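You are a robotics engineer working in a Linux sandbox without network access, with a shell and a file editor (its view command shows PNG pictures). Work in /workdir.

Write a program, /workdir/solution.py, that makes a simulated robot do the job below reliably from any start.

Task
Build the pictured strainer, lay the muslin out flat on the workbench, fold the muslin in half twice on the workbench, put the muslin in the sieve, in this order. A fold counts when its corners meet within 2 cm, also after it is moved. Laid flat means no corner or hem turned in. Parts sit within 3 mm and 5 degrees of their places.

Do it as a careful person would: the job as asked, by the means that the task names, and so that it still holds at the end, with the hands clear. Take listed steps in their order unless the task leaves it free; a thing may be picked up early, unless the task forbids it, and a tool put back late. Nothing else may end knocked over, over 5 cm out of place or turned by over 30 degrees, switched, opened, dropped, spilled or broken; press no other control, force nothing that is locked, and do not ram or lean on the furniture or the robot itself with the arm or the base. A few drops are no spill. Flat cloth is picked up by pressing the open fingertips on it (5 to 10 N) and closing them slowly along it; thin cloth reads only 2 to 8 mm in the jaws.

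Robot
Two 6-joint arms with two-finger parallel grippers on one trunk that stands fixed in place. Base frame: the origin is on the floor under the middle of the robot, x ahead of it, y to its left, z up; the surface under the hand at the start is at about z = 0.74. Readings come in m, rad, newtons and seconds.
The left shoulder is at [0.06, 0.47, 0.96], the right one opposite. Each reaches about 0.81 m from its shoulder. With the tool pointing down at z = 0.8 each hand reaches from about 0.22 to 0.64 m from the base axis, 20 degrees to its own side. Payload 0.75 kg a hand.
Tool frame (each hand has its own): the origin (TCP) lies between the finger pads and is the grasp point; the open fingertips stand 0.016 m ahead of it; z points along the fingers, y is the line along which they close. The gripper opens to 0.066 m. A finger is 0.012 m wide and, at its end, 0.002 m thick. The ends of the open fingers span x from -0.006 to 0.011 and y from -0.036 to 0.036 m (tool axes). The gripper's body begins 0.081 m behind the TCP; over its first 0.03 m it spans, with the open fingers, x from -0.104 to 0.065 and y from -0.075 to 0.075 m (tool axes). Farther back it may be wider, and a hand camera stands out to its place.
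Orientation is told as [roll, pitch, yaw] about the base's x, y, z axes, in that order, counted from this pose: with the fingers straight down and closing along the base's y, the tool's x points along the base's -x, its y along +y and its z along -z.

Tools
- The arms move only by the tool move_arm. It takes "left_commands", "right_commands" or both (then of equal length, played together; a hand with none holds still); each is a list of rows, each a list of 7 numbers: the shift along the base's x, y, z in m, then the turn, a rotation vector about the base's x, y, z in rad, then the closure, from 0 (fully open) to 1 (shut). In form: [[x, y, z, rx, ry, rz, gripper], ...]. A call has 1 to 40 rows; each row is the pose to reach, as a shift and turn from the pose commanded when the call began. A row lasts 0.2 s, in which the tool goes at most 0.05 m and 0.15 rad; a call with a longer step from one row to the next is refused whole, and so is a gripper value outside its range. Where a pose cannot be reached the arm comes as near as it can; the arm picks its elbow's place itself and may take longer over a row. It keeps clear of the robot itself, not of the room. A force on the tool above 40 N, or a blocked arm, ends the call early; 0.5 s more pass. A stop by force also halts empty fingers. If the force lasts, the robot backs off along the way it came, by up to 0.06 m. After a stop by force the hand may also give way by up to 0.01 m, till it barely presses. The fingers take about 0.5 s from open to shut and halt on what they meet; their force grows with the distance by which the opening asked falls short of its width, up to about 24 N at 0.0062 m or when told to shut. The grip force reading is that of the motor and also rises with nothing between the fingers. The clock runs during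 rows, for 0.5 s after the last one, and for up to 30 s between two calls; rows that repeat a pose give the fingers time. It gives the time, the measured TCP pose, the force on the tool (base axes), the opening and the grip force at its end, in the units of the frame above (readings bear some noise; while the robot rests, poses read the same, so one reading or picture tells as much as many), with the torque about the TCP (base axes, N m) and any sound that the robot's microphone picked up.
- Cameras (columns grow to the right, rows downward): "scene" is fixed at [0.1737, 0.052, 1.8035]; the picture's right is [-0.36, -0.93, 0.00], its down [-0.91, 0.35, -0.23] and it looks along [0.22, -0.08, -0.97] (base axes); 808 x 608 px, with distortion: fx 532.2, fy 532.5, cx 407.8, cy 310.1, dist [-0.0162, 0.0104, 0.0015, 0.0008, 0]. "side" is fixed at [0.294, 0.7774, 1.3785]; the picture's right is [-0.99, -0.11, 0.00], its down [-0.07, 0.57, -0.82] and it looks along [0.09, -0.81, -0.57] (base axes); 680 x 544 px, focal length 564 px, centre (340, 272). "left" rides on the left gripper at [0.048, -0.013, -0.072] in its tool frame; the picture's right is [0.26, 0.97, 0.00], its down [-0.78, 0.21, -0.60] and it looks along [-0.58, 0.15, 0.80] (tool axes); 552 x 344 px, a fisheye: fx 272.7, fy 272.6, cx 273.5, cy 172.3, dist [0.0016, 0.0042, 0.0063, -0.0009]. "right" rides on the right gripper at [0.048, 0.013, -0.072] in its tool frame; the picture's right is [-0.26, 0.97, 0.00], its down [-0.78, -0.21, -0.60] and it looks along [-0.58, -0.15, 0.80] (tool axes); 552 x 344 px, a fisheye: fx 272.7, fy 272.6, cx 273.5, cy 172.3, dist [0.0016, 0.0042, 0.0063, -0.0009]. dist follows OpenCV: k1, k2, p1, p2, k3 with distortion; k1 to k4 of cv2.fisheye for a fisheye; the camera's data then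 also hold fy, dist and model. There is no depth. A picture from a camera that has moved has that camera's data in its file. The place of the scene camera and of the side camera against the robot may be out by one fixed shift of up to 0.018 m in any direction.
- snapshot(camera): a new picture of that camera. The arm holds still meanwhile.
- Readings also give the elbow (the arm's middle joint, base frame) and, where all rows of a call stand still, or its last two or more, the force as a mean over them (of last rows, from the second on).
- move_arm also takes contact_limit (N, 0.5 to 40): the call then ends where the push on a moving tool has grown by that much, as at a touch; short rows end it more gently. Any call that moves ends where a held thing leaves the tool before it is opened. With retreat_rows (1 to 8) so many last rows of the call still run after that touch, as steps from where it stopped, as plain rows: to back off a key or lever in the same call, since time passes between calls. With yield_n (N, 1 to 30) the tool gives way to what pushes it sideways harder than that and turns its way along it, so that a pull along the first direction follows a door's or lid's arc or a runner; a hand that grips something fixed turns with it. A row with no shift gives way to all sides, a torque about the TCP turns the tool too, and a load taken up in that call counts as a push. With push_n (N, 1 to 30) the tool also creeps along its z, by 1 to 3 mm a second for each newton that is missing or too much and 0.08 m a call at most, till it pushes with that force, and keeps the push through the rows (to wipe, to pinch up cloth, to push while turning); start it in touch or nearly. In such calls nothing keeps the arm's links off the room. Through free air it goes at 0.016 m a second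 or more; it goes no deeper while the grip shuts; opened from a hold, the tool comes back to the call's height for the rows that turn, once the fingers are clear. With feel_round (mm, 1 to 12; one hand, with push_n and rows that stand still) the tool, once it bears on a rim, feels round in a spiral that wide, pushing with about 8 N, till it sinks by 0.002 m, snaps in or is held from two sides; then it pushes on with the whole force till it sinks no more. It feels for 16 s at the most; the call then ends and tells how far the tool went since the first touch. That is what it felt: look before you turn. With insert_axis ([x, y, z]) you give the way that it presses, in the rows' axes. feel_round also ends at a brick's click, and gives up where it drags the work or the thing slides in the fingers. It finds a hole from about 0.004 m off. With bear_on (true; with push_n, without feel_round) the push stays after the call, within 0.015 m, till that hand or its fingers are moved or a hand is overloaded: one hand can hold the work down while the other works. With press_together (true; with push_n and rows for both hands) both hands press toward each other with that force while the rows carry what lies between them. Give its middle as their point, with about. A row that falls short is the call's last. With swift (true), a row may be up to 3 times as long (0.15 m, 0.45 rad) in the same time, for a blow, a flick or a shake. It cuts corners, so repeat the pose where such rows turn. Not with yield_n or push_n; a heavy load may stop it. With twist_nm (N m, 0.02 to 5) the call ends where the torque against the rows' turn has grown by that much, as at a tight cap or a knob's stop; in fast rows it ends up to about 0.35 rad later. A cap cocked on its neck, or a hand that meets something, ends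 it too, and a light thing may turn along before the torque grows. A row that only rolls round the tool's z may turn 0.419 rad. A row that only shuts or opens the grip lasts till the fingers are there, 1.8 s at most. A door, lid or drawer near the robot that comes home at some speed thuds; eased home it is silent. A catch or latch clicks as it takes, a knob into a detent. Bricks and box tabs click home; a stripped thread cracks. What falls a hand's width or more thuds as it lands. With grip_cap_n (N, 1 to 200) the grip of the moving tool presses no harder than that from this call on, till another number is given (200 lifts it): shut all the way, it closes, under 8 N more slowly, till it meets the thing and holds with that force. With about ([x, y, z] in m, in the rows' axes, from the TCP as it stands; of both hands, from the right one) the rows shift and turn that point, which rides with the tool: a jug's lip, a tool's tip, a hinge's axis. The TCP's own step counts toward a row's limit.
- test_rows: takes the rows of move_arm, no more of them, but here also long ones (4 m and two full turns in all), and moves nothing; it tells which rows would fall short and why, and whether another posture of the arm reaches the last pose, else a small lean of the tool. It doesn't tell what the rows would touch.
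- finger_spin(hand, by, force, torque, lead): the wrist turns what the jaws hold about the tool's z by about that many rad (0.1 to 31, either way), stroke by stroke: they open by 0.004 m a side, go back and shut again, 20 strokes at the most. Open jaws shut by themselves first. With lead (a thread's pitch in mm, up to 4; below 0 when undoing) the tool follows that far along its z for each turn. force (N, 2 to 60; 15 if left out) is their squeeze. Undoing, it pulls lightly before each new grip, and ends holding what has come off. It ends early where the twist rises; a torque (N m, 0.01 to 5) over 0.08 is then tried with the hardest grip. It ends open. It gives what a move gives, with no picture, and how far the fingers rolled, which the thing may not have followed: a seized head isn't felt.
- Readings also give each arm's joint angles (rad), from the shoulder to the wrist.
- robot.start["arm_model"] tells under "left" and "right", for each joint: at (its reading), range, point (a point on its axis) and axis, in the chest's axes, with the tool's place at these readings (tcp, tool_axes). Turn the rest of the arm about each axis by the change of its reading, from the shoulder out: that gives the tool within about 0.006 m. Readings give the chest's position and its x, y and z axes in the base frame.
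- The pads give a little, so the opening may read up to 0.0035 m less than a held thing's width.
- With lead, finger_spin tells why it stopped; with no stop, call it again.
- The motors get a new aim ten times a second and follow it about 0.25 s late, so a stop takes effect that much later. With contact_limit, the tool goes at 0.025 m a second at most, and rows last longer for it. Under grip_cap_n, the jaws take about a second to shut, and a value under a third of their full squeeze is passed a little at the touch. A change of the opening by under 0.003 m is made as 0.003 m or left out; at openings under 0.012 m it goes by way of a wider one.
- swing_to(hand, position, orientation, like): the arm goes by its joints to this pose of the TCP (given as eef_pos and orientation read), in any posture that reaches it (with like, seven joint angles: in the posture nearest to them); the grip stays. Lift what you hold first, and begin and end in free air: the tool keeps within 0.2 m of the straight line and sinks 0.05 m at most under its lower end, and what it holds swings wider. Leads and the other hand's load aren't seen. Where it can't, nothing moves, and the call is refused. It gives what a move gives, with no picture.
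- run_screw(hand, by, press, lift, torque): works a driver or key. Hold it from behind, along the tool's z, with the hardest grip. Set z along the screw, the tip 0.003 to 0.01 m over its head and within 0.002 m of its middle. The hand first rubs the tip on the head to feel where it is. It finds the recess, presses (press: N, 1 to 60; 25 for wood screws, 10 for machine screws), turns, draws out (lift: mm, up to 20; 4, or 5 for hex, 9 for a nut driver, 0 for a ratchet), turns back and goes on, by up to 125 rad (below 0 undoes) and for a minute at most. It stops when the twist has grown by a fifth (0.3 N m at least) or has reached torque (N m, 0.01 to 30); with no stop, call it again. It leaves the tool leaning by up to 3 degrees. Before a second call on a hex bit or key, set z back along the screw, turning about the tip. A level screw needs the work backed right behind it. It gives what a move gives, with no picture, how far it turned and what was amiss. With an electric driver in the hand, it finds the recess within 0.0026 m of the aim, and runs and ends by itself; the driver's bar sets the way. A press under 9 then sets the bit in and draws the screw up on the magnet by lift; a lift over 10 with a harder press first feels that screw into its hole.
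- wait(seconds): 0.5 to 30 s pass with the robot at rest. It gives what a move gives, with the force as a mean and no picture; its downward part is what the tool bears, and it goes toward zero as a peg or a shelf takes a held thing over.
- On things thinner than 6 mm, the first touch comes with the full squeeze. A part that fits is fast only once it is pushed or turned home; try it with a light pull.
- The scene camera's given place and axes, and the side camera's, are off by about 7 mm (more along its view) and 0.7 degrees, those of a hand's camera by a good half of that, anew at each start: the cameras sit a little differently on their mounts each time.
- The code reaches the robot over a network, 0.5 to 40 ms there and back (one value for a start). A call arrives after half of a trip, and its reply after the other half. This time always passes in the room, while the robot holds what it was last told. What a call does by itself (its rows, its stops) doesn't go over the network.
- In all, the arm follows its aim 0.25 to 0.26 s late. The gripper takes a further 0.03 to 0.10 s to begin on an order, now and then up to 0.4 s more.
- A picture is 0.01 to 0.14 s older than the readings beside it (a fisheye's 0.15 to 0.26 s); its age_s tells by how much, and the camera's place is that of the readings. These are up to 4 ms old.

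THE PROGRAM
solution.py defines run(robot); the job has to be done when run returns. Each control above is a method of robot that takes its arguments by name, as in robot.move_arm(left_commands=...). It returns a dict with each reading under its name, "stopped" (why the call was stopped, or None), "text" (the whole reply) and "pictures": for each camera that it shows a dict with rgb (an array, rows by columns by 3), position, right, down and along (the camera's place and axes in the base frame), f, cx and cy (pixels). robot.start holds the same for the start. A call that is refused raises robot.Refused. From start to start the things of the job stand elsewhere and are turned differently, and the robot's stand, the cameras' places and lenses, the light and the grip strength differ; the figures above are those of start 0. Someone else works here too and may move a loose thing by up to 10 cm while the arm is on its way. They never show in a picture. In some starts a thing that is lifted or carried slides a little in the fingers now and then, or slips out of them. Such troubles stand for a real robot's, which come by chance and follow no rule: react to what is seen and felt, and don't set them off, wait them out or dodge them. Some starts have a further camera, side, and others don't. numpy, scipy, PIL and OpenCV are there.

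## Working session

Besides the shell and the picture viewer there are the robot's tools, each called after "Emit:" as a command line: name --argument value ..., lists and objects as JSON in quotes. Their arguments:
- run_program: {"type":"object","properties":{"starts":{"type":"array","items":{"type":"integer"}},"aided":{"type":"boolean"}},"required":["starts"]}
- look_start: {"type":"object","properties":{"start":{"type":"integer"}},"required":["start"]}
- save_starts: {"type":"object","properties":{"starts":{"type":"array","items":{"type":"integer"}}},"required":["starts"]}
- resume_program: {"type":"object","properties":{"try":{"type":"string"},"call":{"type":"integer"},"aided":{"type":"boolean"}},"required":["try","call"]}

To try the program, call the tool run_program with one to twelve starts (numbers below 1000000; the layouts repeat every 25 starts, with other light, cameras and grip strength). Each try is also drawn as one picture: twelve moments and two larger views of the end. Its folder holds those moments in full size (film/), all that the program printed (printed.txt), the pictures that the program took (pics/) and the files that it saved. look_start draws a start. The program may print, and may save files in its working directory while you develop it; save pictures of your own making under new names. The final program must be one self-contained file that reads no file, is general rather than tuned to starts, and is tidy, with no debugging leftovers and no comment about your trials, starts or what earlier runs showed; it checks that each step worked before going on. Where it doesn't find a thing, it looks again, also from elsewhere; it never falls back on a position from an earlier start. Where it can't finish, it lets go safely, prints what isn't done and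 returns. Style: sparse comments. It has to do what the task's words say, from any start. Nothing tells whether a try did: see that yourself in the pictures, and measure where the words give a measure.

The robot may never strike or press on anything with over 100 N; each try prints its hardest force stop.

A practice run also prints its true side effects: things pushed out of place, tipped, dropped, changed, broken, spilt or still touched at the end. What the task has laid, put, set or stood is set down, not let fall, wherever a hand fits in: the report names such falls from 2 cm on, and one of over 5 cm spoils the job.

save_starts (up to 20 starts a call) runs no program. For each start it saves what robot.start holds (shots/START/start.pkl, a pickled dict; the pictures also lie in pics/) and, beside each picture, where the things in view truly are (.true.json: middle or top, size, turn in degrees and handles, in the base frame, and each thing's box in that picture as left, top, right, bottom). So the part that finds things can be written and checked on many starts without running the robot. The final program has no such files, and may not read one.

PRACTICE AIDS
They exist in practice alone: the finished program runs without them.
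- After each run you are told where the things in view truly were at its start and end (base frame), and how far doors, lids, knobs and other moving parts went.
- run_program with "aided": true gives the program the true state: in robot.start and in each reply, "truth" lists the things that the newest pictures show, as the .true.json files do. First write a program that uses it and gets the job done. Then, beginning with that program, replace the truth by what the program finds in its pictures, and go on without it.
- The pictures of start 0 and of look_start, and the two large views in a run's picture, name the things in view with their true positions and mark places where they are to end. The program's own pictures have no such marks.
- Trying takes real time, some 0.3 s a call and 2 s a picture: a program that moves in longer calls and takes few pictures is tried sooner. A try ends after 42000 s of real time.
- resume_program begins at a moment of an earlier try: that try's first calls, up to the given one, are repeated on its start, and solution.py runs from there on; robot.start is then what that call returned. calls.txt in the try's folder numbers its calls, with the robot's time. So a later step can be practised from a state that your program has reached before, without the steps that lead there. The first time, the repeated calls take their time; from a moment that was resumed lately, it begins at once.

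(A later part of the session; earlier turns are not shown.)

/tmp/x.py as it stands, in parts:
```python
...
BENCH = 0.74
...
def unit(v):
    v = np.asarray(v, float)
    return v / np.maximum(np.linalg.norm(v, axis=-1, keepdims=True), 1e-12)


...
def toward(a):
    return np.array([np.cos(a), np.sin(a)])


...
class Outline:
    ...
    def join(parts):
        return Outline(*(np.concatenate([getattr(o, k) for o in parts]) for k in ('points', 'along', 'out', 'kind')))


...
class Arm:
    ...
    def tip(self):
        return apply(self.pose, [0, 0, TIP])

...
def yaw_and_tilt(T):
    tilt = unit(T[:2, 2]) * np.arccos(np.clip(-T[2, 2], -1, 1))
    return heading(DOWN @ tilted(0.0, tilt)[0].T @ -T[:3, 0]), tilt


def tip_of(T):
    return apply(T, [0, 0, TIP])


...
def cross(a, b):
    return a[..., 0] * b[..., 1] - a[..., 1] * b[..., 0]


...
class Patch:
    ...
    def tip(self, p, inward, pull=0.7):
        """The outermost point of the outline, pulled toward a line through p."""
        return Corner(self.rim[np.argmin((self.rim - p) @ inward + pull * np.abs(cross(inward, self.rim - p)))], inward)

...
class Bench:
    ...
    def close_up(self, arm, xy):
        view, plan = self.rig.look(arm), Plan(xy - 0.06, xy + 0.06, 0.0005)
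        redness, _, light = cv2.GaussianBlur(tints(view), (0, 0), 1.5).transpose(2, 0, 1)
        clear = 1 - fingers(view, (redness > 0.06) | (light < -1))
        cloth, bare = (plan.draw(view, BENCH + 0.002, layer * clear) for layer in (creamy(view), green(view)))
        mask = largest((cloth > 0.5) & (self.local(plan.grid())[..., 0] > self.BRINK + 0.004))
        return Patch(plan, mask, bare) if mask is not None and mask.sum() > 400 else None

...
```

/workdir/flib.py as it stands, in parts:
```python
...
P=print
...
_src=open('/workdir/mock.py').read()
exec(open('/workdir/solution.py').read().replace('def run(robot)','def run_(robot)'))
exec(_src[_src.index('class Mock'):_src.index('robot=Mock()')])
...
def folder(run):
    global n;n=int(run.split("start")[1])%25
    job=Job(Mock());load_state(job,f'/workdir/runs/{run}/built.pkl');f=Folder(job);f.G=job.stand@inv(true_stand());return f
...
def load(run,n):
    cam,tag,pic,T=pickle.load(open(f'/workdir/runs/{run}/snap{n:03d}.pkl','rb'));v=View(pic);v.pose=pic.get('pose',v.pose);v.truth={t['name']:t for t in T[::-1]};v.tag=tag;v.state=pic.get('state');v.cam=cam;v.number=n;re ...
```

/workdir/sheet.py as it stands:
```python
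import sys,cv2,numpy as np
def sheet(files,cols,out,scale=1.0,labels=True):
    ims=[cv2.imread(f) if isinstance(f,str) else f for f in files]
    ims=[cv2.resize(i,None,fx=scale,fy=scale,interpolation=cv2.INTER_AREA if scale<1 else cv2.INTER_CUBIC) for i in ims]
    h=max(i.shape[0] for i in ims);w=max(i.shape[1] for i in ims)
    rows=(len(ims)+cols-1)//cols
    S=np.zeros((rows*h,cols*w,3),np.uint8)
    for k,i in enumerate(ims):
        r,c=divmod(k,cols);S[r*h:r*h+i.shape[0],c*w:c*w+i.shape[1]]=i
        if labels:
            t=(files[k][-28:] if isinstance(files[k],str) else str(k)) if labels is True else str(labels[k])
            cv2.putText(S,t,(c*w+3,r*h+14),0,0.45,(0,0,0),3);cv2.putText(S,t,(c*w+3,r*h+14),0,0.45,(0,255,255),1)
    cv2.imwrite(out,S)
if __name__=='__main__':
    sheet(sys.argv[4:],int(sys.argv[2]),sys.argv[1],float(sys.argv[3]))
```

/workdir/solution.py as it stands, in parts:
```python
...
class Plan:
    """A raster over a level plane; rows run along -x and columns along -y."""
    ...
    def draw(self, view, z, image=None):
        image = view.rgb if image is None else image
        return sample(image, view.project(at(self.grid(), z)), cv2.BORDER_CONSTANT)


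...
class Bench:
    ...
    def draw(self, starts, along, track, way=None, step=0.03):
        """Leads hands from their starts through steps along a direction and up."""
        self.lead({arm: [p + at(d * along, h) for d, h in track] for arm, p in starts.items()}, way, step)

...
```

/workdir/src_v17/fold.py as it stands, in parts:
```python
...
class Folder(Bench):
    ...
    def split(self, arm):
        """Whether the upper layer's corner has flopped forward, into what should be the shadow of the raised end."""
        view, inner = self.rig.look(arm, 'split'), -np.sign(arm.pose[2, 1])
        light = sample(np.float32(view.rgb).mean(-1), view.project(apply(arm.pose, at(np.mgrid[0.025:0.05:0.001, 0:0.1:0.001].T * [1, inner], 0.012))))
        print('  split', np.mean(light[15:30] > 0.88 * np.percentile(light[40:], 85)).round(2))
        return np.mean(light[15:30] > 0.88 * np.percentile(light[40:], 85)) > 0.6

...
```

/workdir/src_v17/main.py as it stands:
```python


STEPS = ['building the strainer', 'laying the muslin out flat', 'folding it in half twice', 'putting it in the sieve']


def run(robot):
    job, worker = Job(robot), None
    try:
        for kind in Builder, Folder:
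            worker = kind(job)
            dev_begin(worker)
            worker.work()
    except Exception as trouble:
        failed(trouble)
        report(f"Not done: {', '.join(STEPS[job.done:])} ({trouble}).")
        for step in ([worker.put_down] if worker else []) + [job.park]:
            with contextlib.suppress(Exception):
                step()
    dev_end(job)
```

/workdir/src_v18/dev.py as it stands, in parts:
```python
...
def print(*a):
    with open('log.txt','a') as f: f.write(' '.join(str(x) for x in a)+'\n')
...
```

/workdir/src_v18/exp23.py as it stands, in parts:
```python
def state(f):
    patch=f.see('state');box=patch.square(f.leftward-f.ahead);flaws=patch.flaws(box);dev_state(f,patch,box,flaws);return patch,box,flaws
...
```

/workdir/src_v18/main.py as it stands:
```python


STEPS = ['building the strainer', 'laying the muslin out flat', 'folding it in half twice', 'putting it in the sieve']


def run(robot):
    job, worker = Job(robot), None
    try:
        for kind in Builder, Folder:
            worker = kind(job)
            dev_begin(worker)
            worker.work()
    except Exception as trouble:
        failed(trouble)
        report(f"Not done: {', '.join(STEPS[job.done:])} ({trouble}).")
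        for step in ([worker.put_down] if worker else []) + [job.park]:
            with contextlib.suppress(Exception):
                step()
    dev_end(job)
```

View /workdir/v/a.png

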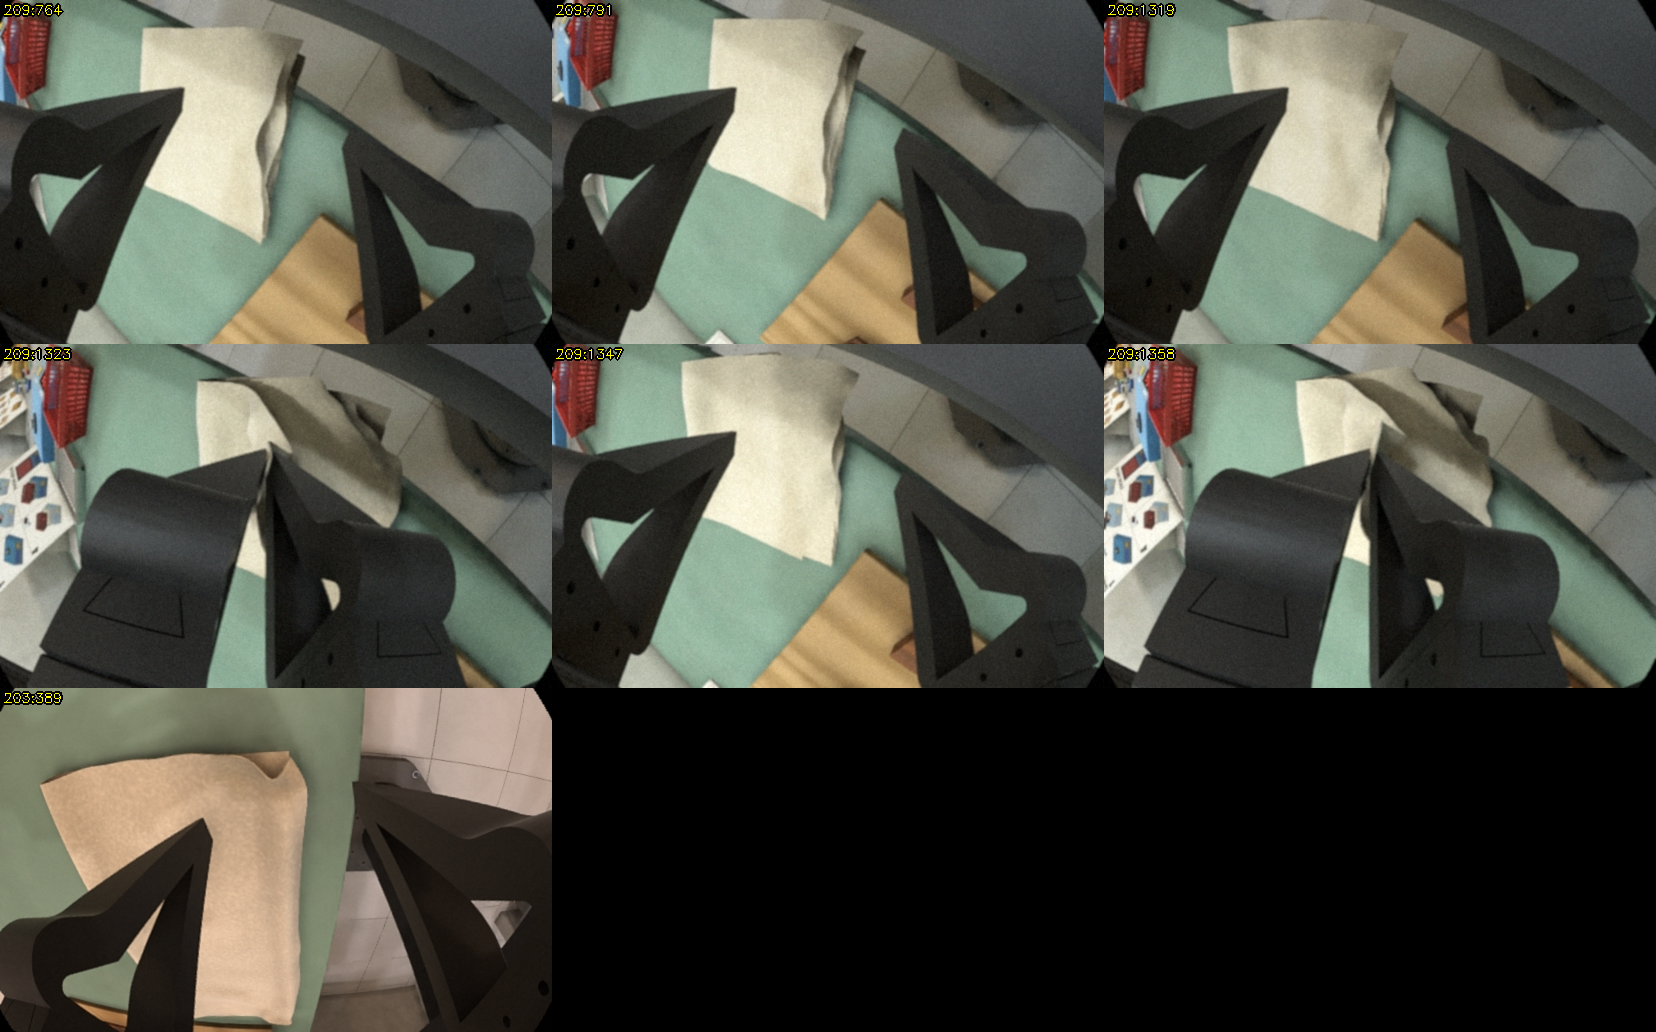

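```bash
cd /workdir; cat t116.py; grep -n "def dev_wings" -A8 src/*.py | cut -c1-260; for r in 077 078 079 080 081 082 083; do echo -n "$r "; grep -h "^BOTH_LAYERS" $(ls runs/${r}_start*/solution.py | head -1) | cut -c1-170; done; awk '/^RAW1/{n++} n==1{print} /^FOLD2/{exit}' runs/086_start178/log.txt | tr -s ' ' | cut -c1-150
```

```text
import glob,re,sys,numpy as np
def nums(s): return [int(x) for x in re.findall(r'-?\d+',s)]
def j(x): return ','.join(map(str,x))
for d in sorted(glob.glob('runs/0[789]*_start*')):
    if d[5:8] not in sys.argv[1:]: continue
    L=[l.strip() for l in open(d+'/log.txt')];a=0
    for i,s in enumerate(L):
        if not s.startswith('RAW1'): continue
        a+=1;e=next((k for k in range(i+1,len(L)) if L[k].startswith(('state','RAW1'))),len(L));S=L[i:e]
        F=[k for k,x in enumerate(S) if x.startswith('FOLD2')]
        if not F: continue
        n=nums(s[4:]);g=nums(S[F[0]][5:]);fo=[nums(x) for x in S if x.startswith('folded')];r2=nums([x for x in S if x.startswith('RAW2')][0][4:])
        pk=[nums(x) for x in S[F[0]:] if x.startswith('folded')][:1];stub=nums([x for x in S if x.startswith('stub')][-1])
        print(d[6:8],d[14:],a,'L',j(n[1:3]),'R',j(n[3:5]),'z',n[7],'|',j(fo[0][:4]),j(fo[0][4:6]),'B%d'%sum(x.startswith('pinch B') for x in S),stub[1],'| raw',j(r2[5:7]),j(r2[7:9]),'| fin',j(g[3:5]),j(g[5:7]),j(g[7:9]),'g%d/%d'%(g[13],g[14]),'|',*[(max(x[:4],key=abs),max(x[4:])) for x in pk])
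src/dev.py:182:def dev_wings(f,tag,along):
src/dev.py-183-    a=f.right;f.rig.look(a,tag);f.rig.look(None,tag);c=layers(f)
src/dev.py-184-    print('  '+tag,round(a.width*1000,1),'tilt',round(yaw_and_tilt(a.pose)[1]@along,2),*[mm([*(f.local(p[:2])-f.local(a.tip[:2])),p[2]-BENCH]) for p in c[2:]],'#',len(LOG))
src/dev.py-185-
src/dev.py-186-def rays(self, pixels):
src/dev.py-187-    seen = (np.asarray(pixels, float) - self.c) / self.f
src/dev.py-188-    if self.fisheye:
src/dev.py-189-        r = np.maximum(norm(seen), 1e-9)
src/dev.py-190-        angle = r
077 BOTH_LAYERS = [Pinch(-0.004, depth, 0.0003, 12.0, least=0.0017) for depth in (0.034, 0.042)]
078 BOTH_LAYERS = [Pinch(-0.004, depth, 0.0003, 12.0, least=0.0017) for depth in (0.034, 0.042)]
079 BOTH_LAYERS = [Pinch(-0.004, depth, 0.0003, 12.0, least=0.0017) for depth in (0.034, 0.042)]
080 BOTH_LAYERS = [Pinch(-0.004, depth, 0.0003, 12.0, least=0.0017) for depth in (0.034, 0.042)]
081 BOTH_LAYERS = [Pinch(-0.004, depth, 0.0003, 12.0, least=0.0017) for depth in (0.034, 0.042)]
082 BOTH_LAYERS = [Pinch(-0.004, depth, 0.0003, 12.0, least=0.0017) for depth in (0.034, 0.042)]
083 BOTH_LAYERS = [Pinch(-0.005, depth, lower, 11.0, least=0.0017) for depth, lower in ((0.035, 0.0016), (0.041, 0.0026))]
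RAW1 343 L [ 3 -2] R [-5 7] z [ 5 5 17 1] # 103
 folded [-5 4 1 1] [0 0 2 4]
 pinch B0 r2.0 t53 s0 # 106
 raised 2.0 tilt 0.84 [-20 45 66] [-50 38 57] # 108
 raised 2.0 tilt 0.84 [-22 50 45] [-52 36 53] # 110
 rolled 2.0 tilt 0.01 [-27 37 54] [-56 13 55] # 112
 left behind 0.0 1.0
 stub [ 0 -8]
 held2 2.0 tilt 0.0 [-30 34 55] [-57 11 43] # 119
RAW2 369 [13 8] [-5 -1] [ 6 38] [ 7 18] z [ 1 1 8 11] gap 41 41 # 120
 slide 6 [-42 -80] 50 miss [1 0]
 slide 5 [62 0] 0 miss [0 0]
COMB 394 [ 11 -99] [ 0 -3] [-28 18] [-18 5] z [1 2 1 4] gap 35 35 # 123
 shade 0 103 # 124
 shade 0 45 # 125
WIPED 424 [ 14 -102] [-1 -3] [-27 21] [-19 7] z [1 2 1 3] gap 35 35 # 126
 slide 5 [-4 0] 0 miss [1 0]
FOLD2 440 [ 10 -104] [0 1] [-27 20] [-20 8] z [1 2 1 4] gap 34 34 # 129
```

```bash
cd /workdir; cat > t121.py <<'EOF'
import glob,re,sys,numpy as np
def nums(s): return [int(x) for x in re.findall(r'-?\d+',s)]
def j(x): return ','.join(map(str,x))
R=[]
for d in sorted(glob.glob('runs/0[789]*_start*')):
    if d[5:8] not in sys.argv[1:]: continue
    L=[l.strip() for l in open(d+'/log.txt')];a=0
    for i,s in enumerate(L):
        if not s.startswith('RAW1'): continue
        a+=1;e=next((k for k in range(i+1,len(L)) if L[k].startswith(('state','RAW1'))),len(L));S=L[i:e]
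        F=[k for k,x in enumerate(S) if x.startswith('FOLD2')]
        if not F: continue
        n=nums(s[4:]);g=nums(S[F[0]][5:]);r2=nums([x for x in S if x.startswith('RAW2')][0][4:]);B=[x for x in S if x.startswith('pinch B')]
        h=[x for x in S if x.startswith('held2')];h=nums(h[0][h[0].index('['):]) if h else [0]*7
        R.append(dict(run=d[5:],a=a,w=float(B[-1].split()[2][1:]),nB=len(B),skew=nums(B[-1])[-2],snap=nums(B[-1])[-1],R1=n[3:5],held=h,raw=r2[3:9],fin=g[3:9],g=g[13],fsnap=g[-1]))
if __name__=='__main__':
  for r in sorted(R,key=lambda r:r['w']):
    print(r['w'],r['run'][-3:],r['a'],'B%d'%r['nB'],'s%d'%r['skew'],'R1',j(r['R1']),'h',j(r['held'][:3]),j(r['held'][3:6]),'raw',j(r['raw'][2:4]),j(r['raw'][4:]),'fin',j(r['fin'][:2]),j(r['fin'][2:4]),j(r['fin'][4:]),'g%d'%r['g'])
EOF
python3 t121.py 083 084 085 086; python3 t121.py 077 078 079 080 081 082 | awk '{printf "%s %s; ",$1,$NF}'
```

```text
1.9 132 1 B1 s0 R1 7,-2 h -43,-25,29 -25,-41,8 raw -12,3 -8,-9 fin -11,-17 -15,-10 -9,-28 g29
1.9 146 1 B1 s0 R1 -3,7 h -44,19,38 -60,-4,35 raw 9,11 1,-6 fin -2,8 -2,11 2,-2 g14
1.9 174 4 B1 s0 R1 -6,9 h -42,30,28 -33,-11,54 raw -6,0 5,-8 fin 1,1 -3,-6 -1,-9 g10
1.9 180 1 B1 s0 R1 -4,-3 h -71,27,33 -36,-27,24 raw -2,4 30,-27 fin 2,0 2,1 11,1 g11
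1.9 199 2 B1 s0 R1 6,12 h -44,-14,40 -51,-6,51 raw 3,2 -3,-3 fin 1,6 2,1 2,-8 g14
2.0 150 2 B1 s0 R1 10,12 h -49,3,34 -51,-8,35 raw 18,-9 15,-5 fin 3,3 12,8 6,1 g14
2.0 165 1 B1 s0 R1 -6,12 h -47,-23,34 -26,-28,25 raw -3,-2 8,-3 fin -15,-19 -6,-7 4,-3 g25
2.0 192 1 B1 s0 R1 -8,1 h -51,23,20 -47,2,43 raw -13,-12 4,-16 fin -12,-21 -5,-19 9,-22 g24
2.0 193 1 B1 s0 R1 6,12 h -40,17,48 -60,17,34 raw 13,10 -1,-6 fin -2,6 2,17 3,-2 g19
2.0 178 1 B1 s0 R1 -5,7 h -30,34,55 -57,11,43 raw 6,38 7,18 fin 0,1 -27,20 -20,8 g34
2.0 178 2 B1 s0 R1 -4,-4 h -48,-21,58 -55,-11,47 raw 4,-16 -6,-21 fin 3,7 1,9 8,-18 g28
2.0 178 3 B1 s0 R1 30,10 h -20,6,38 -48,-7,43 raw 36,0 9,-1 fin -3,2 34,20 4,-3 g41
2.1 142 1 B1 s0 R1 8,-4 h -41,17,49 -41,-26,9 raw 3,13 6,-1 fin -5,-10 -7,-3 -2,-19 g19
2.1 189 1 B2 s0 R1 -6,27 h -22,-10,3 -25,-33,11 raw 29,-54 17,-22 fin -7,-15 55,-29 5,-18 g64
2.2 166 2 B1 s0 R1 -3,17 h -53,32,20 -43,22,42 raw 2,7 4,9 fin -2,6 -6,2 0,1 g6
2.2 185 2 B1 s0 R1 -3,11 h -49,24,18 -61,-4,30 raw 6,-4 -5,-20 fin -1,2 8,-2 2,-12 g14
2.2 198 1 B1 s0 R1 11,3 h -32,-16,38 -31,-27,36 raw 24,-8 13,-12 fin -4,1 13,13 12,-5 g21
2.2 179 2 B1 s0 R1 -2,17 h -39,14,17 -19,-7,57 raw 17,-15 15,-7 fin -8,-6 14,-8 2,-6 g22
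2.3 172 3 B1 s0 R1 -4,13 h -61,28,19 -58,0,27 raw -7,-4 -1,-11 fin 3,9 -2,-9 0,-10 g20
2.3 186 4 B3 s0 R1 0,6 h -40,32,38 -47,-31,17 raw 20,-24 15,-61 fin -8,-15 3,12 13,5 g29
2.3 192 2 B1 s0 R1 8,5 h -46,1,43 -49,-7,22 raw 25,17 24,-13 fin -1,-17 -1,20 4,-10 g37
2.3 184 1 B1 s0 R1 2,9 h -26,25,4 -35,32,23 raw 28,5 3,6 fin 1,2 16,1 -1,-1 g17
2.3 199 1 B2 s0 R1 8,20 h -39,21,41 -50,22,33 raw 2,4 -6,-8 fin -4,-3 -17,13 -17,-4 g21
2.4 153 1 B2 s0 R1 -2,7 h -36,34,20 -56,24,33 raw 2,1 -1,-11 fin 2,-1 2,6 8,-7 g14
2.4 154 3 B1 s0 R1 1,6 h -42,-15,22 -30,-21,18 raw 17,15 14,1 fin -7,-6 -12,17 -4,-8 g27
2.4 182 2 B1 s0 R1 4,8 h -44,-2,40 -34,-8,49 raw -2,-1 4,-1 fin -1,-5 8,-6 1,-10 g10
2.5 165 2 B1 s0 R1 11,7 h -56,-14,32 -50,-23,26 raw 7,13 11,10 fin 3,2 5,9 5,3 g10
2.5 197 1 B1 s0 R1 4,20 h -45,-17,33 -27,-29,38 raw 6,-1 12,2 fin -3,9 -1,4 -1,1 g9
2.9 187 1 B1 s0 R1 0,17 h -57,-5,25 -47,-22,17 raw 1,-24 7,-27 fin -3,-1 11,-8 8,-8 g15
2.9 175 1 B1 s0 R1 1,12 h -48,-9,25 -50,-17,20 raw 11,0 8,3 fin 1,2 1,4 2,-1 g5
2.9 179 1 B1 s0 R1 2,11 h -54,-12,38 -41,-27,6 raw 0,5 5,6 fin -1,0 -2,0 1,-4 g5
3.0 127 1 B1 s0 R1 8,15 h -59,2,35 -62,-19,18 raw -2,3 -5,2 fin 2,2 -3,-5 0,-10 g12
3.0 133 1 B1 s0 R1 -9,14 h -56,-19,34 -44,-20,16 raw -9,-1 5,-18 fin -9,-7 -3,-15 -2,-9 g16
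3.0 181 2 B1 s0 R1 0,17 h -51,-13,30 -49,-23,13 raw 7,-6 7,0 fin -5,-3 -3,-4 -2,-9 g9
3.1 153 2 B1 s0 R1 5,-5 h -58,-7,30 -48,-13,10 raw 5,6 15,-21 fin 4,1 2,6 8,-3 g11
3.1 163 1 B1 s0 R1 -1,8 h -49,12,41 -40,-35,12 raw 10,7 4,-2 fin 2,6 -1,1 1,-3 g9
3.1 194 3 B1 s0 R1 3,9 h -44,-8,32 -34,-33,21 raw 13,-8 5,-6 fin 0,-2 16,2 -1,-5 g18
3.2 163 2 B1 s0 R1 -7,20 h -69,-2,31 -52,-11,15 raw -10,-5 3,-13 fin 11,6 2,-5 12,-9 g15
3.5 184 2 B1 s0 R1 -4,2 h -43,-14,47 -37,-26,30 raw 6,5 38,-70 fin 16,-2 0,12 6,-6 g22
3.6 148 2 B1 s0 R1 -2,22 h -56,6,43 -46,-22,17 raw 1,1 17,4 fin 0,10 -2,9 5,7 g10
3.6 194 2 B1 s0 R1 -3,11 h -49,-19,29 -41,-19,17 raw 13,-9 21,-10 fin -1,8 7,15 15,6 g17
4.2 176 1 B1 s0 R1 0,9 h -48,23,38 -50,-30,18 raw 0,10 2,3 fin -2,3 -2,7 2,3 g7
4.3 190 1 B1 s0 R1 -5,21 h -53,-8,33 -43,-20,15 raw 3,-4 16,-3 fin -5,-1 7,0 3,-2 g12
4.5 183 1 B1 s0 R1 16,22 h -46,9,27 -56,-26,9 raw 11,-9 1,1 fin 1,7 14,-3 -3,-8 g17
4.5 191 1 B1 s0 R1 0,7 h -56,-14,28 -47,-26,24 raw 6,-6 6,-5 fin 10,1 5,4 6,0 g10
4.6 151 2 B1 s0 R1 6,15 h -35,17,24 -40,-32,7 raw 16,-1 8,-2 fin -1,2 4,7 4,3 g9
4.8 188 1 B1 s0 R1 9,6 h -38,-20,27 -46,-28,23 raw 12,9 8,2 fin -2,3 -2,8 3,1 g9
5.0 156 3 B1 s0 R1 2,26 h -51,12,26 -38,-8,49 raw 6,-12 15,0 fin 0,7 14,-6 2,-7 g18
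5.0 195 1 B1 s0 R1 8,15 h -48,-13,22 -51,-22,13 raw 10,-9 2,-4 fin -3,5 7,8 6,8 g11
5.3 139 1 B1 s0 R1 -5,8 h -56,-25,25 -48,-27,14 raw -10,21 -2,-54 fin -13,14 -28,8 -23,-3 g29
1.8 g74; 1.9 g36; 2.0 g24; 2.0 g15; 2.0 g17; 2.2 g38; 2.2 g9; 2.2 g45; 2.2 g3; 2.2 g4; 2.2 g12; 2.3 g59; 2.3 g23; 2.3 g29; 2.3 g20; 2.4 g7; 2.4 g16; 2.8 g27; 2.9 g8; 3.0 g6; 3.0 g9; 3.0 g19; 3.1 g7; 3.1 g13; 3.1 g18; 3.2 g28; 4.9 g16; 
```

```bash
cd /workdir; ./mk.sh src/dev.py src/main.py; cp solution.py devbuild.py; cp final_v1.py solution.py; sed -i "s#/workdir/solution.py#/workdir/devbuild.py#" flib.py; cat > t122.py <<'EOF'
import sys;sys.argv=['','083','084','085','086']
from t121 import R
from flib import *
def st(i):
    g=i.astype(np.float32).mean(-1);hi=np.percentile(g,97);return np.uint8(np.clip((i.astype(np.float32)-.35*hi)/(.7*hi),0,1)*255)
ims=[];L=[]
for key in ['132:1','165:1','192:1','178:1','178:2','142:1','186:4','199:1']:
    r=[r for r in R if f"{r['run'][-3:]}:{r['a']}"==key][0]
    for n in range(r['snap'],r['fsnap']+1):
        v=load(r['run'],n)
        if (v.cam,v.tag)==('right','pinched'): ims.append(cv2.resize(v.rgb[20:260,150:390,::-1],(230,230)));L.append(f"{key} {r['w']}")
        if v.cam=='scene' and v.tag in('raw2','turned','comb','wiped','fold2'):
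            c=np.array(v.truth['muslin']['centre'])[:2] if 'muslin' in v.truth else c
            ims.append(st(Plan(c-.115,c+.115,.001).draw(v,.745)[...,::-1]));L.append(v.tag)
sheet(ims,7,'v/a.png',1,L)
EOF
python3 t122.py
```

```text
(no output)
```

View /workdir/v/a.png

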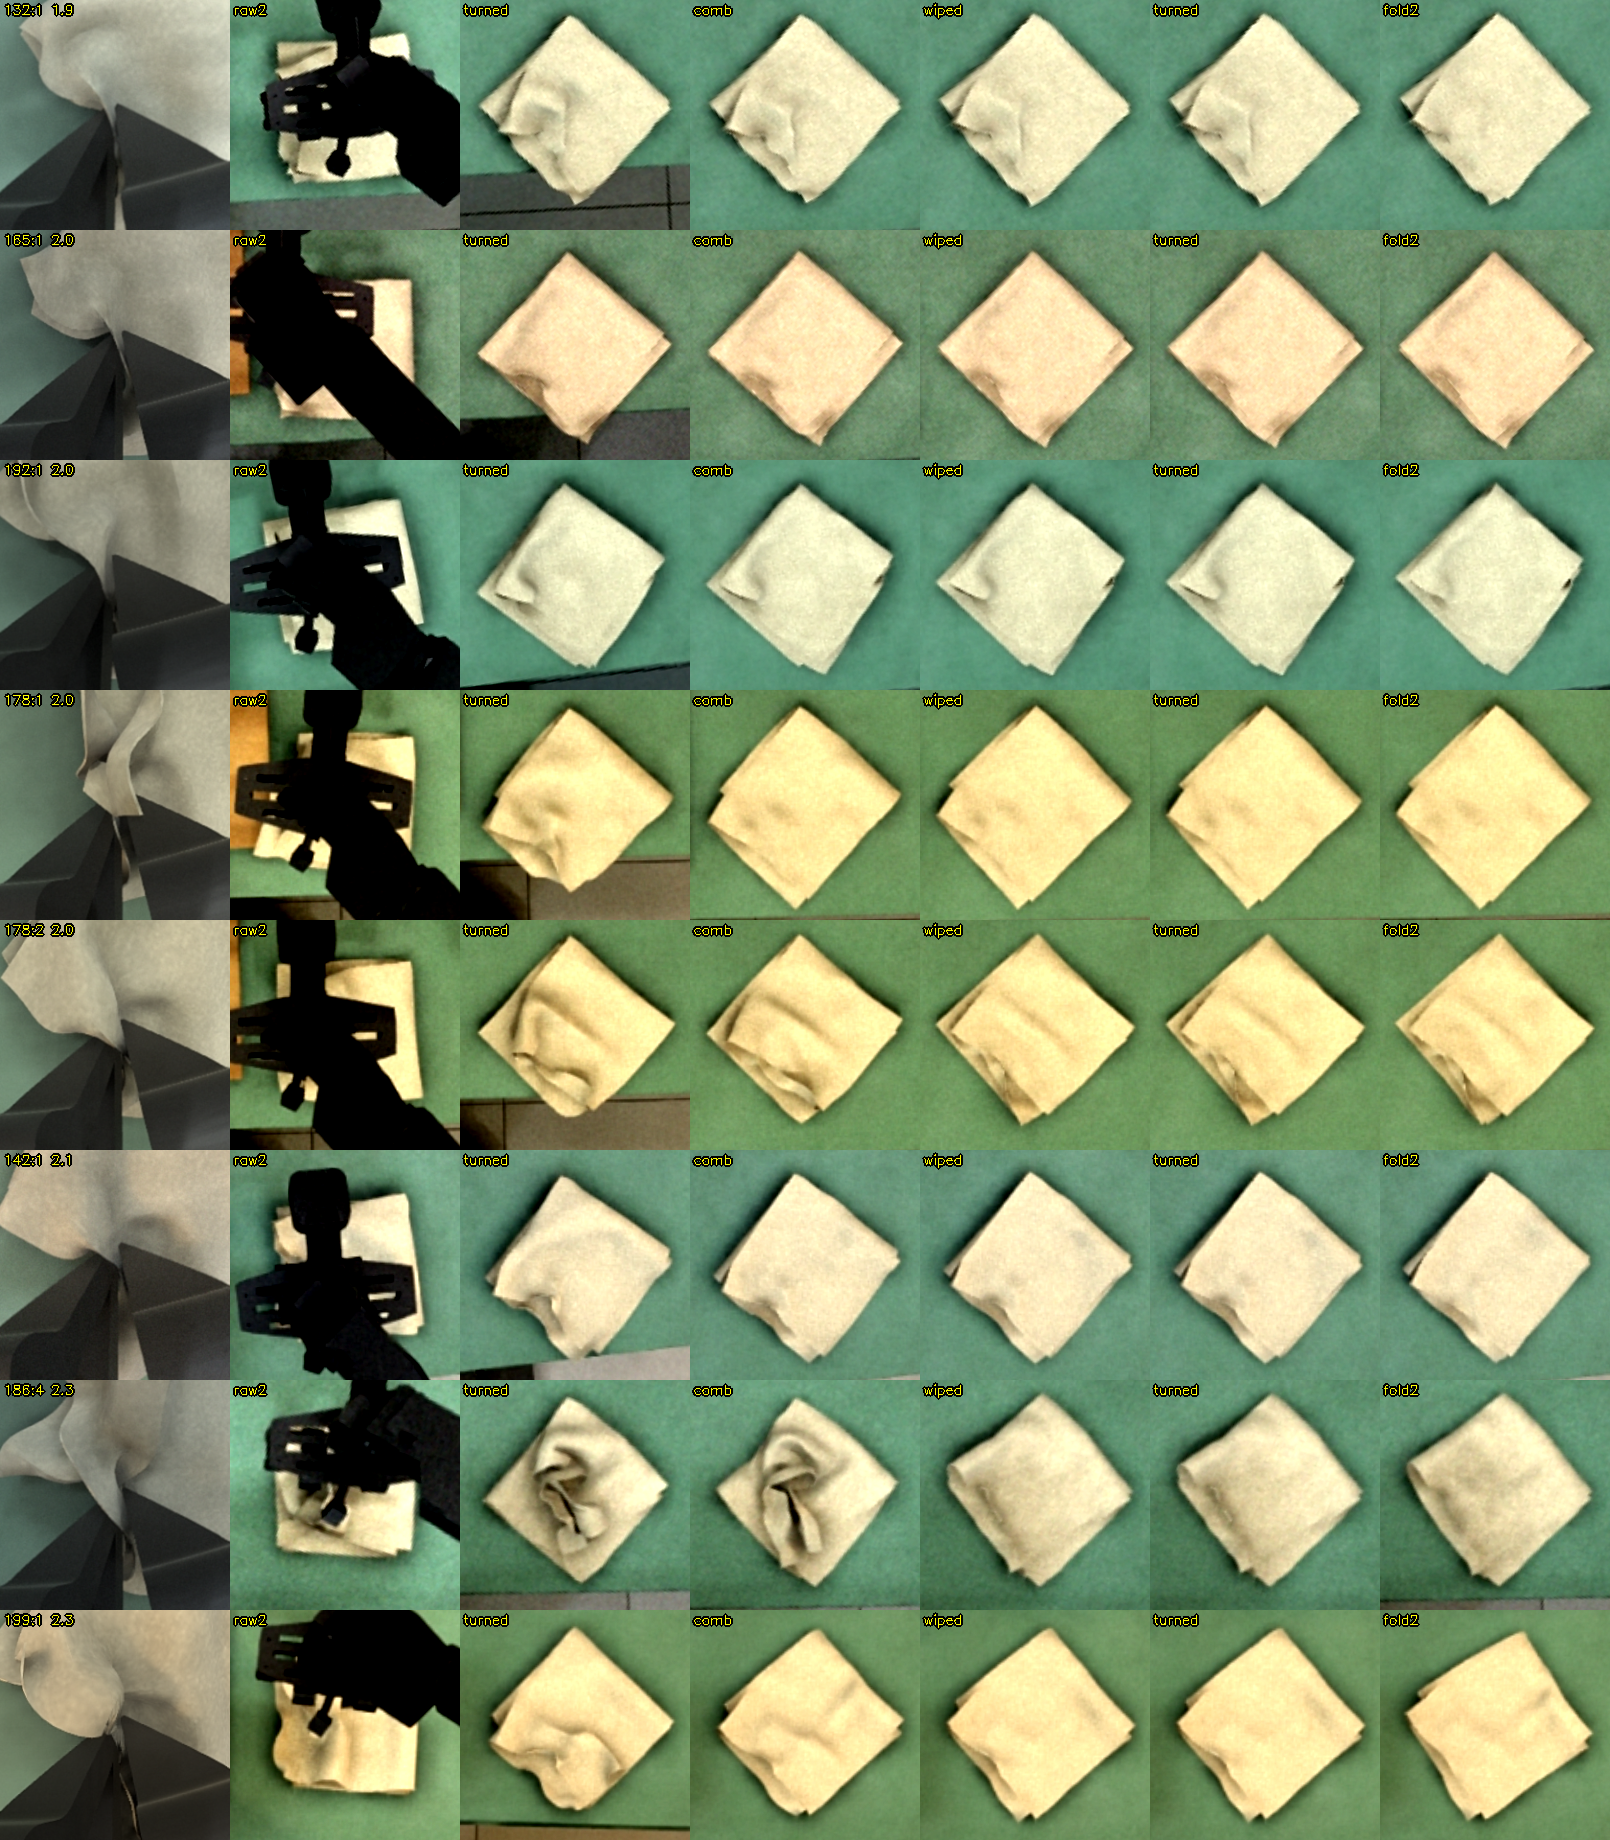

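```bash
cd /workdir; cat > t123.py <<'EOF'
import sys;sys.argv=['','083','084','085','086']
from t121 import R
from flib import *
ims=[];L=[]
for r in sorted(R,key=lambda r:r['w']):
    if r['nB']>1: continue
    v=load(r['run'],r['snap']);T=v.state['right']['pose'];yaw,tilt=yaw_and_tilt(T)
    i=v.rgb[30:230,175:365,::-1].astype(np.float32);i=np.uint8(255*np.clip(i/np.percentile(i,98),0,1)**.8)
    ims.append(i);L.append(f"{r['run'][-3:]}:{r['a']} {r['w']} g{r['g']} ln{tilt@toward(yaw):.1f}")
sheet(ims,9,'v/a.png',1,L)
EOF
python3 t123.py
```

```text
(no output)
```

View /workdir/v/a.png

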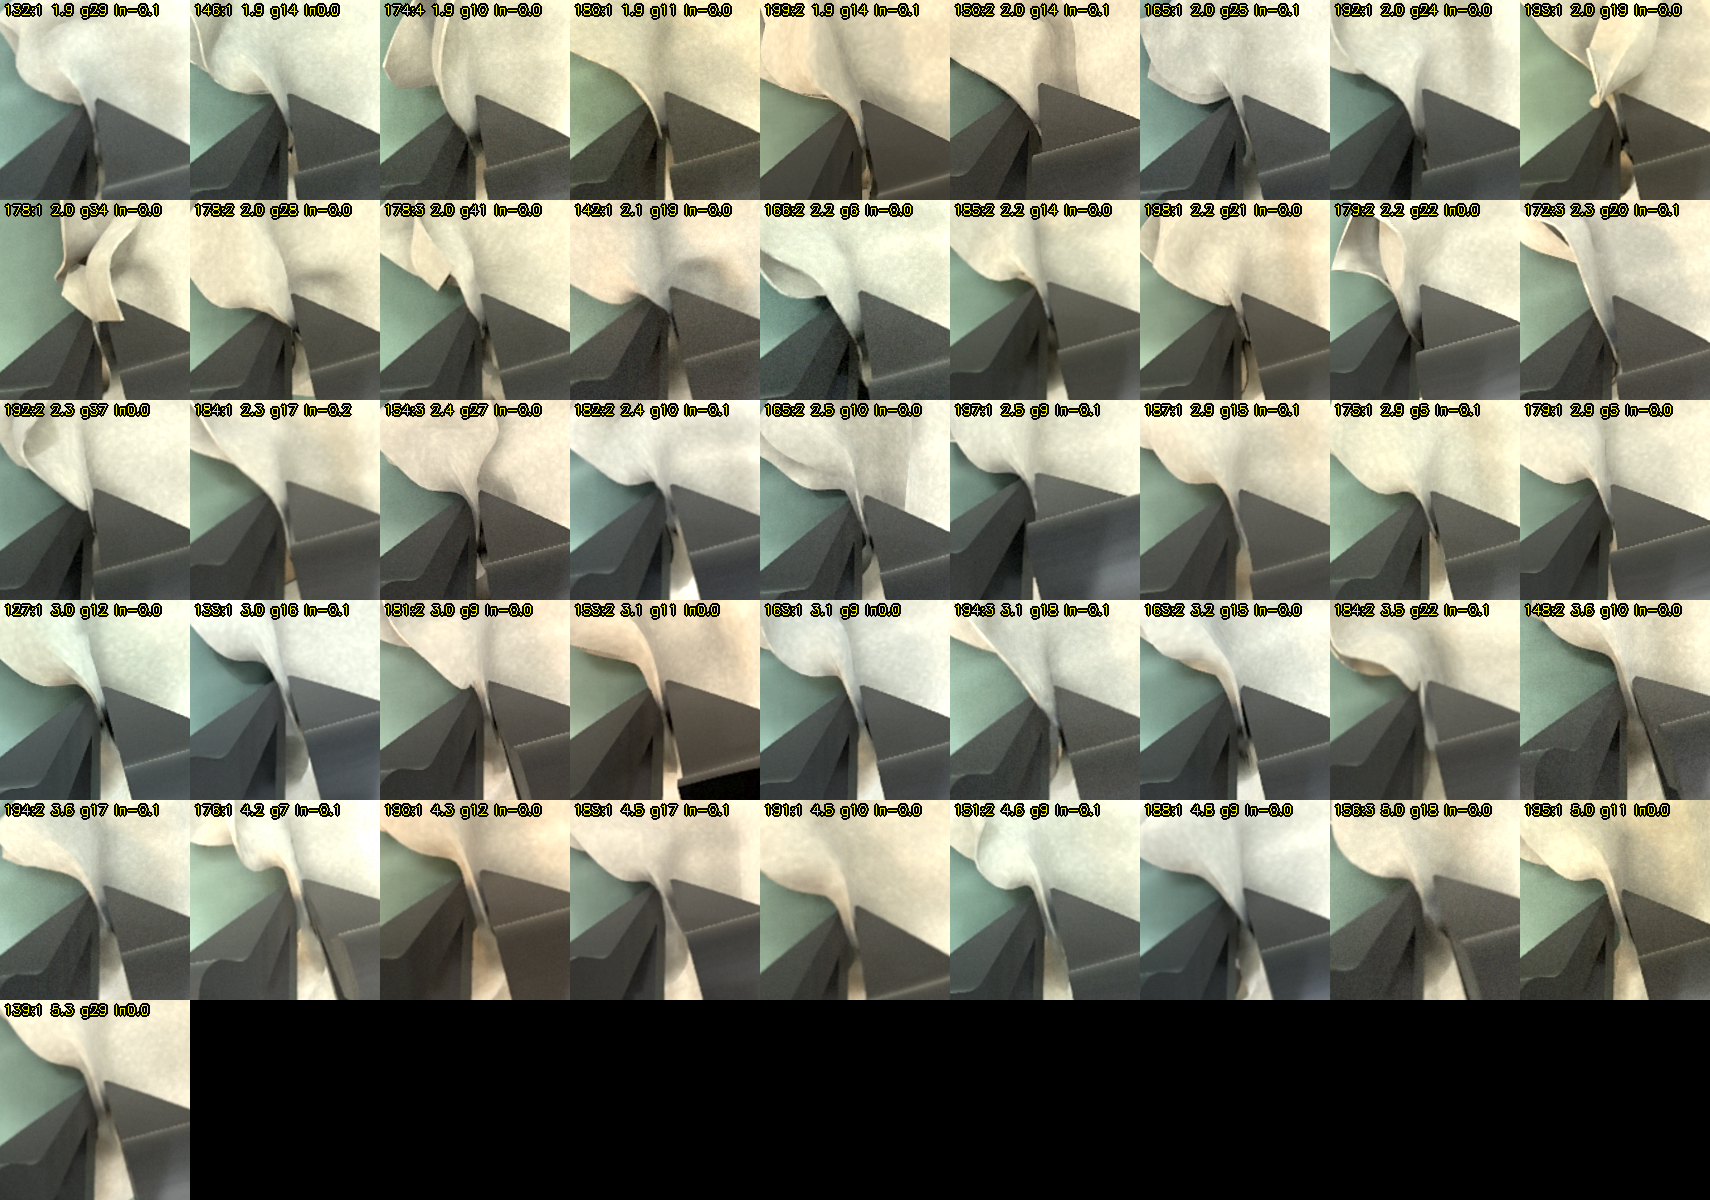

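```bash
cd /workdir; grep -n "^SIDE" src/*.py; cat > t124.py <<'EOF'
import sys;sys.argv=['','083','084','085','086']
from flib import *
out=[]
for d in sorted(glob.glob('runs/08[3-6]_start*')):
    run=d[5:];L=[l.strip() for l in open(d+'/log.txt')];f=None
    for i,s in enumerate(L):
        if s.startswith('RAW1'): r1=nums(s[4:])
        if not s.startswith('pinch B'): continue
        f=f or folder(run);n=nums(s)[-1];w=float(s.split()[2][1:]);v=load(run,n);a=load(run,n-1);T=v.state['right']['pose'];tip=tip_of(T)
        f.rig.look=lambda *x:a;q=f.close_up(f.right,tip[:2]-.015*f.leftward);e=unit(T[:2,1])*np.sign(T[:2,1]@f.leftward)
        pts=q.rim[q.free&(np.abs(cross(e,q.rim-tip[:2]))<.008)&((q.rim-tip[:2])@e<0)]
        depth=np.median((tip[:2]-pts)@e) if len(pts) else np.nan
        out.append((w,run[-3:],s.split()[1],round(depth*1000,1),round(T[2,1]*np.sign(T[:2,1]@f.leftward)*40,1),round((tip[2]-BENCH)*1000),r1[4],r1[7]))
for o in sorted(out): P(*o,end='; ')
X=np.array([(o[0],*o[3:]) for o in out if o[2]=='B0']);X=X[np.isfinite(X).all(1)]
from scipy.stats import spearmanr
P();P([round(spearmanr(X[:,0],X[:,k])[0],2) for k in range(1,6)],X.std(0).round(1))
EOF
python3 t124.py
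```

```text
src/cloth.py:3:SIDE = 0.272
1.9 132 B0 33.8 1.5 12 -2 6; 1.9 146 B0 36.0 1.7 15 7 9; 1.9 156 B0 34.1 1.7 15 12 13; 1.9 174 B0 34.4 1.5 14 9 17; 1.9 180 B0 35.7 1.5 14 -3 9; 1.9 199 B0 36.0 1.7 11 12 7; 2.0 135 B0 36.5 1.8 14 14 2; 2.0 150 B0 34.7 1.7 14 12 3; 2.0 159 B0 34.6 1.5 14 -3 1; 2.0 165 B0 35.5 1.6 16 12 11; 2.0 178 B0 34.0 1.6 15 10 16; 2.0 178 B0 34.7 1.6 13 -4 15; 2.0 178 B0 35.6 1.7 13 7 17; 2.0 192 B0 34.7 1.6 16 1 9; 2.0 193 B0 36.0 1.7 16 12 14; 2.1 142 B0 34.1 1.6 13 -4 4; 2.1 169 B2 40.9 0.3 16 11 7; 2.1 189 B1 41.4 2.1 15 27 22; 2.2 166 B0 30.6 1.2 12 17 19; 2.2 174 B2 40.3 0.4 14 15 16; 2.2 179 B0 35.0 1.6 16 17 11; 2.2 185 B0 34.1 1.6 14 11 7; 2.2 198 B0 36.4 1.4 14 3 2; 2.3 172 B0 34.4 1.3 14 13 11; 2.3 184 B0 33.1 1.5 15 9 18; 2.3 186 B2 40.3 0.3 14 6 1; 2.3 192 B0 36.4 1.6 17 5 7; 2.3 199 B1 38.8 2.1 13 20 9; 2.4 151 B0 30.7 1.3 13 8 12; 2.4 153 B1 40.0 2.0 13 7 19; 2.4 154 B0 35.9 1.5 15 6 2; 2.4 182 B0 34.4 1.5 13 8 12; 2.5 165 B0 33.0 1.2 14 7 4; 2.5 197 B0 34.0 1.5 17 20 7; 2.9 175 B0 34.8 1.7 16 12 2; 2.9 179 B0 34.0 1.5 14 11 15; 2.9 187 B0 35.3 1.6 16 17 9; 3.0 127 B0 35.4 1.6 15 15 13; 3.0 133 B0 33.4 1.1 13 14 5; 3.0 181 B0 35.4 1.6 16 17 7; 3.1 153 B0 35.4 1.6 15 -5 14; 3.1 163 B0 36.9 1.8 17 8 14; 3.1 194 B0 34.5 1.4 13 9 5; 3.2 163 B0 35.5 1.6 15 20 18; 3.4 130 B0 35.5 1.6 14 12 4; 3.5 184 B0 33.6 1.6 15 2 15; 3.6 148 B0 30.2 1.3 13 22 20; 3.6 194 B0 34.7 1.4 13 11 2; 4.2 176 B0 33.0 1.3 13 9 15; 4.3 190 B0 35.0 1.6 14 21 11; 4.5 183 B0 35.9 1.4 16 22 16; 4.5 191 B0 29.5 1.2 13 7 1; 4.6 151 B0 29.6 1.4 13 15 20; 4.8 188 B0 33.4 1.4 15 6 2; 5.0 156 B0 35.2 1.6 16 26 12; 5.0 195 B0 33.8 1.5 14 15 2; 5.3 139 B0 35.9 1.9 17 8 2; 6.7 174 B1 36.5 2.1 12 15 16; 7.0 186 B1 40.5 2.1 13 6 1; 7.4 174 B0 30.8 1.3 13 15 16; 7.4 186 B0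 33.8 1.5 15 6 1; 7.5 189 B0 35.1 1.7 16 27 22; 7.6 169 B1 41.2 2.3 14 11 7; 8.0 136 B0 34.4 1.6 13 1 8; 8.5 153 B0 35.0 1.5 15 7 19; 8.5 169 B0 34.5 1.3 15 11 7; 9.1 199 B0 33.7 1.5 15 20 9; 9.2 143 B0 34.9 1.6 14 18 12; 
[np.float64(-0.23), np.float64(-0.27), np.float64(0.11), np.float64(0.32), np.float64(0.04)] [2.1 1.7 0.2 1.4 7.4 5.9]
```

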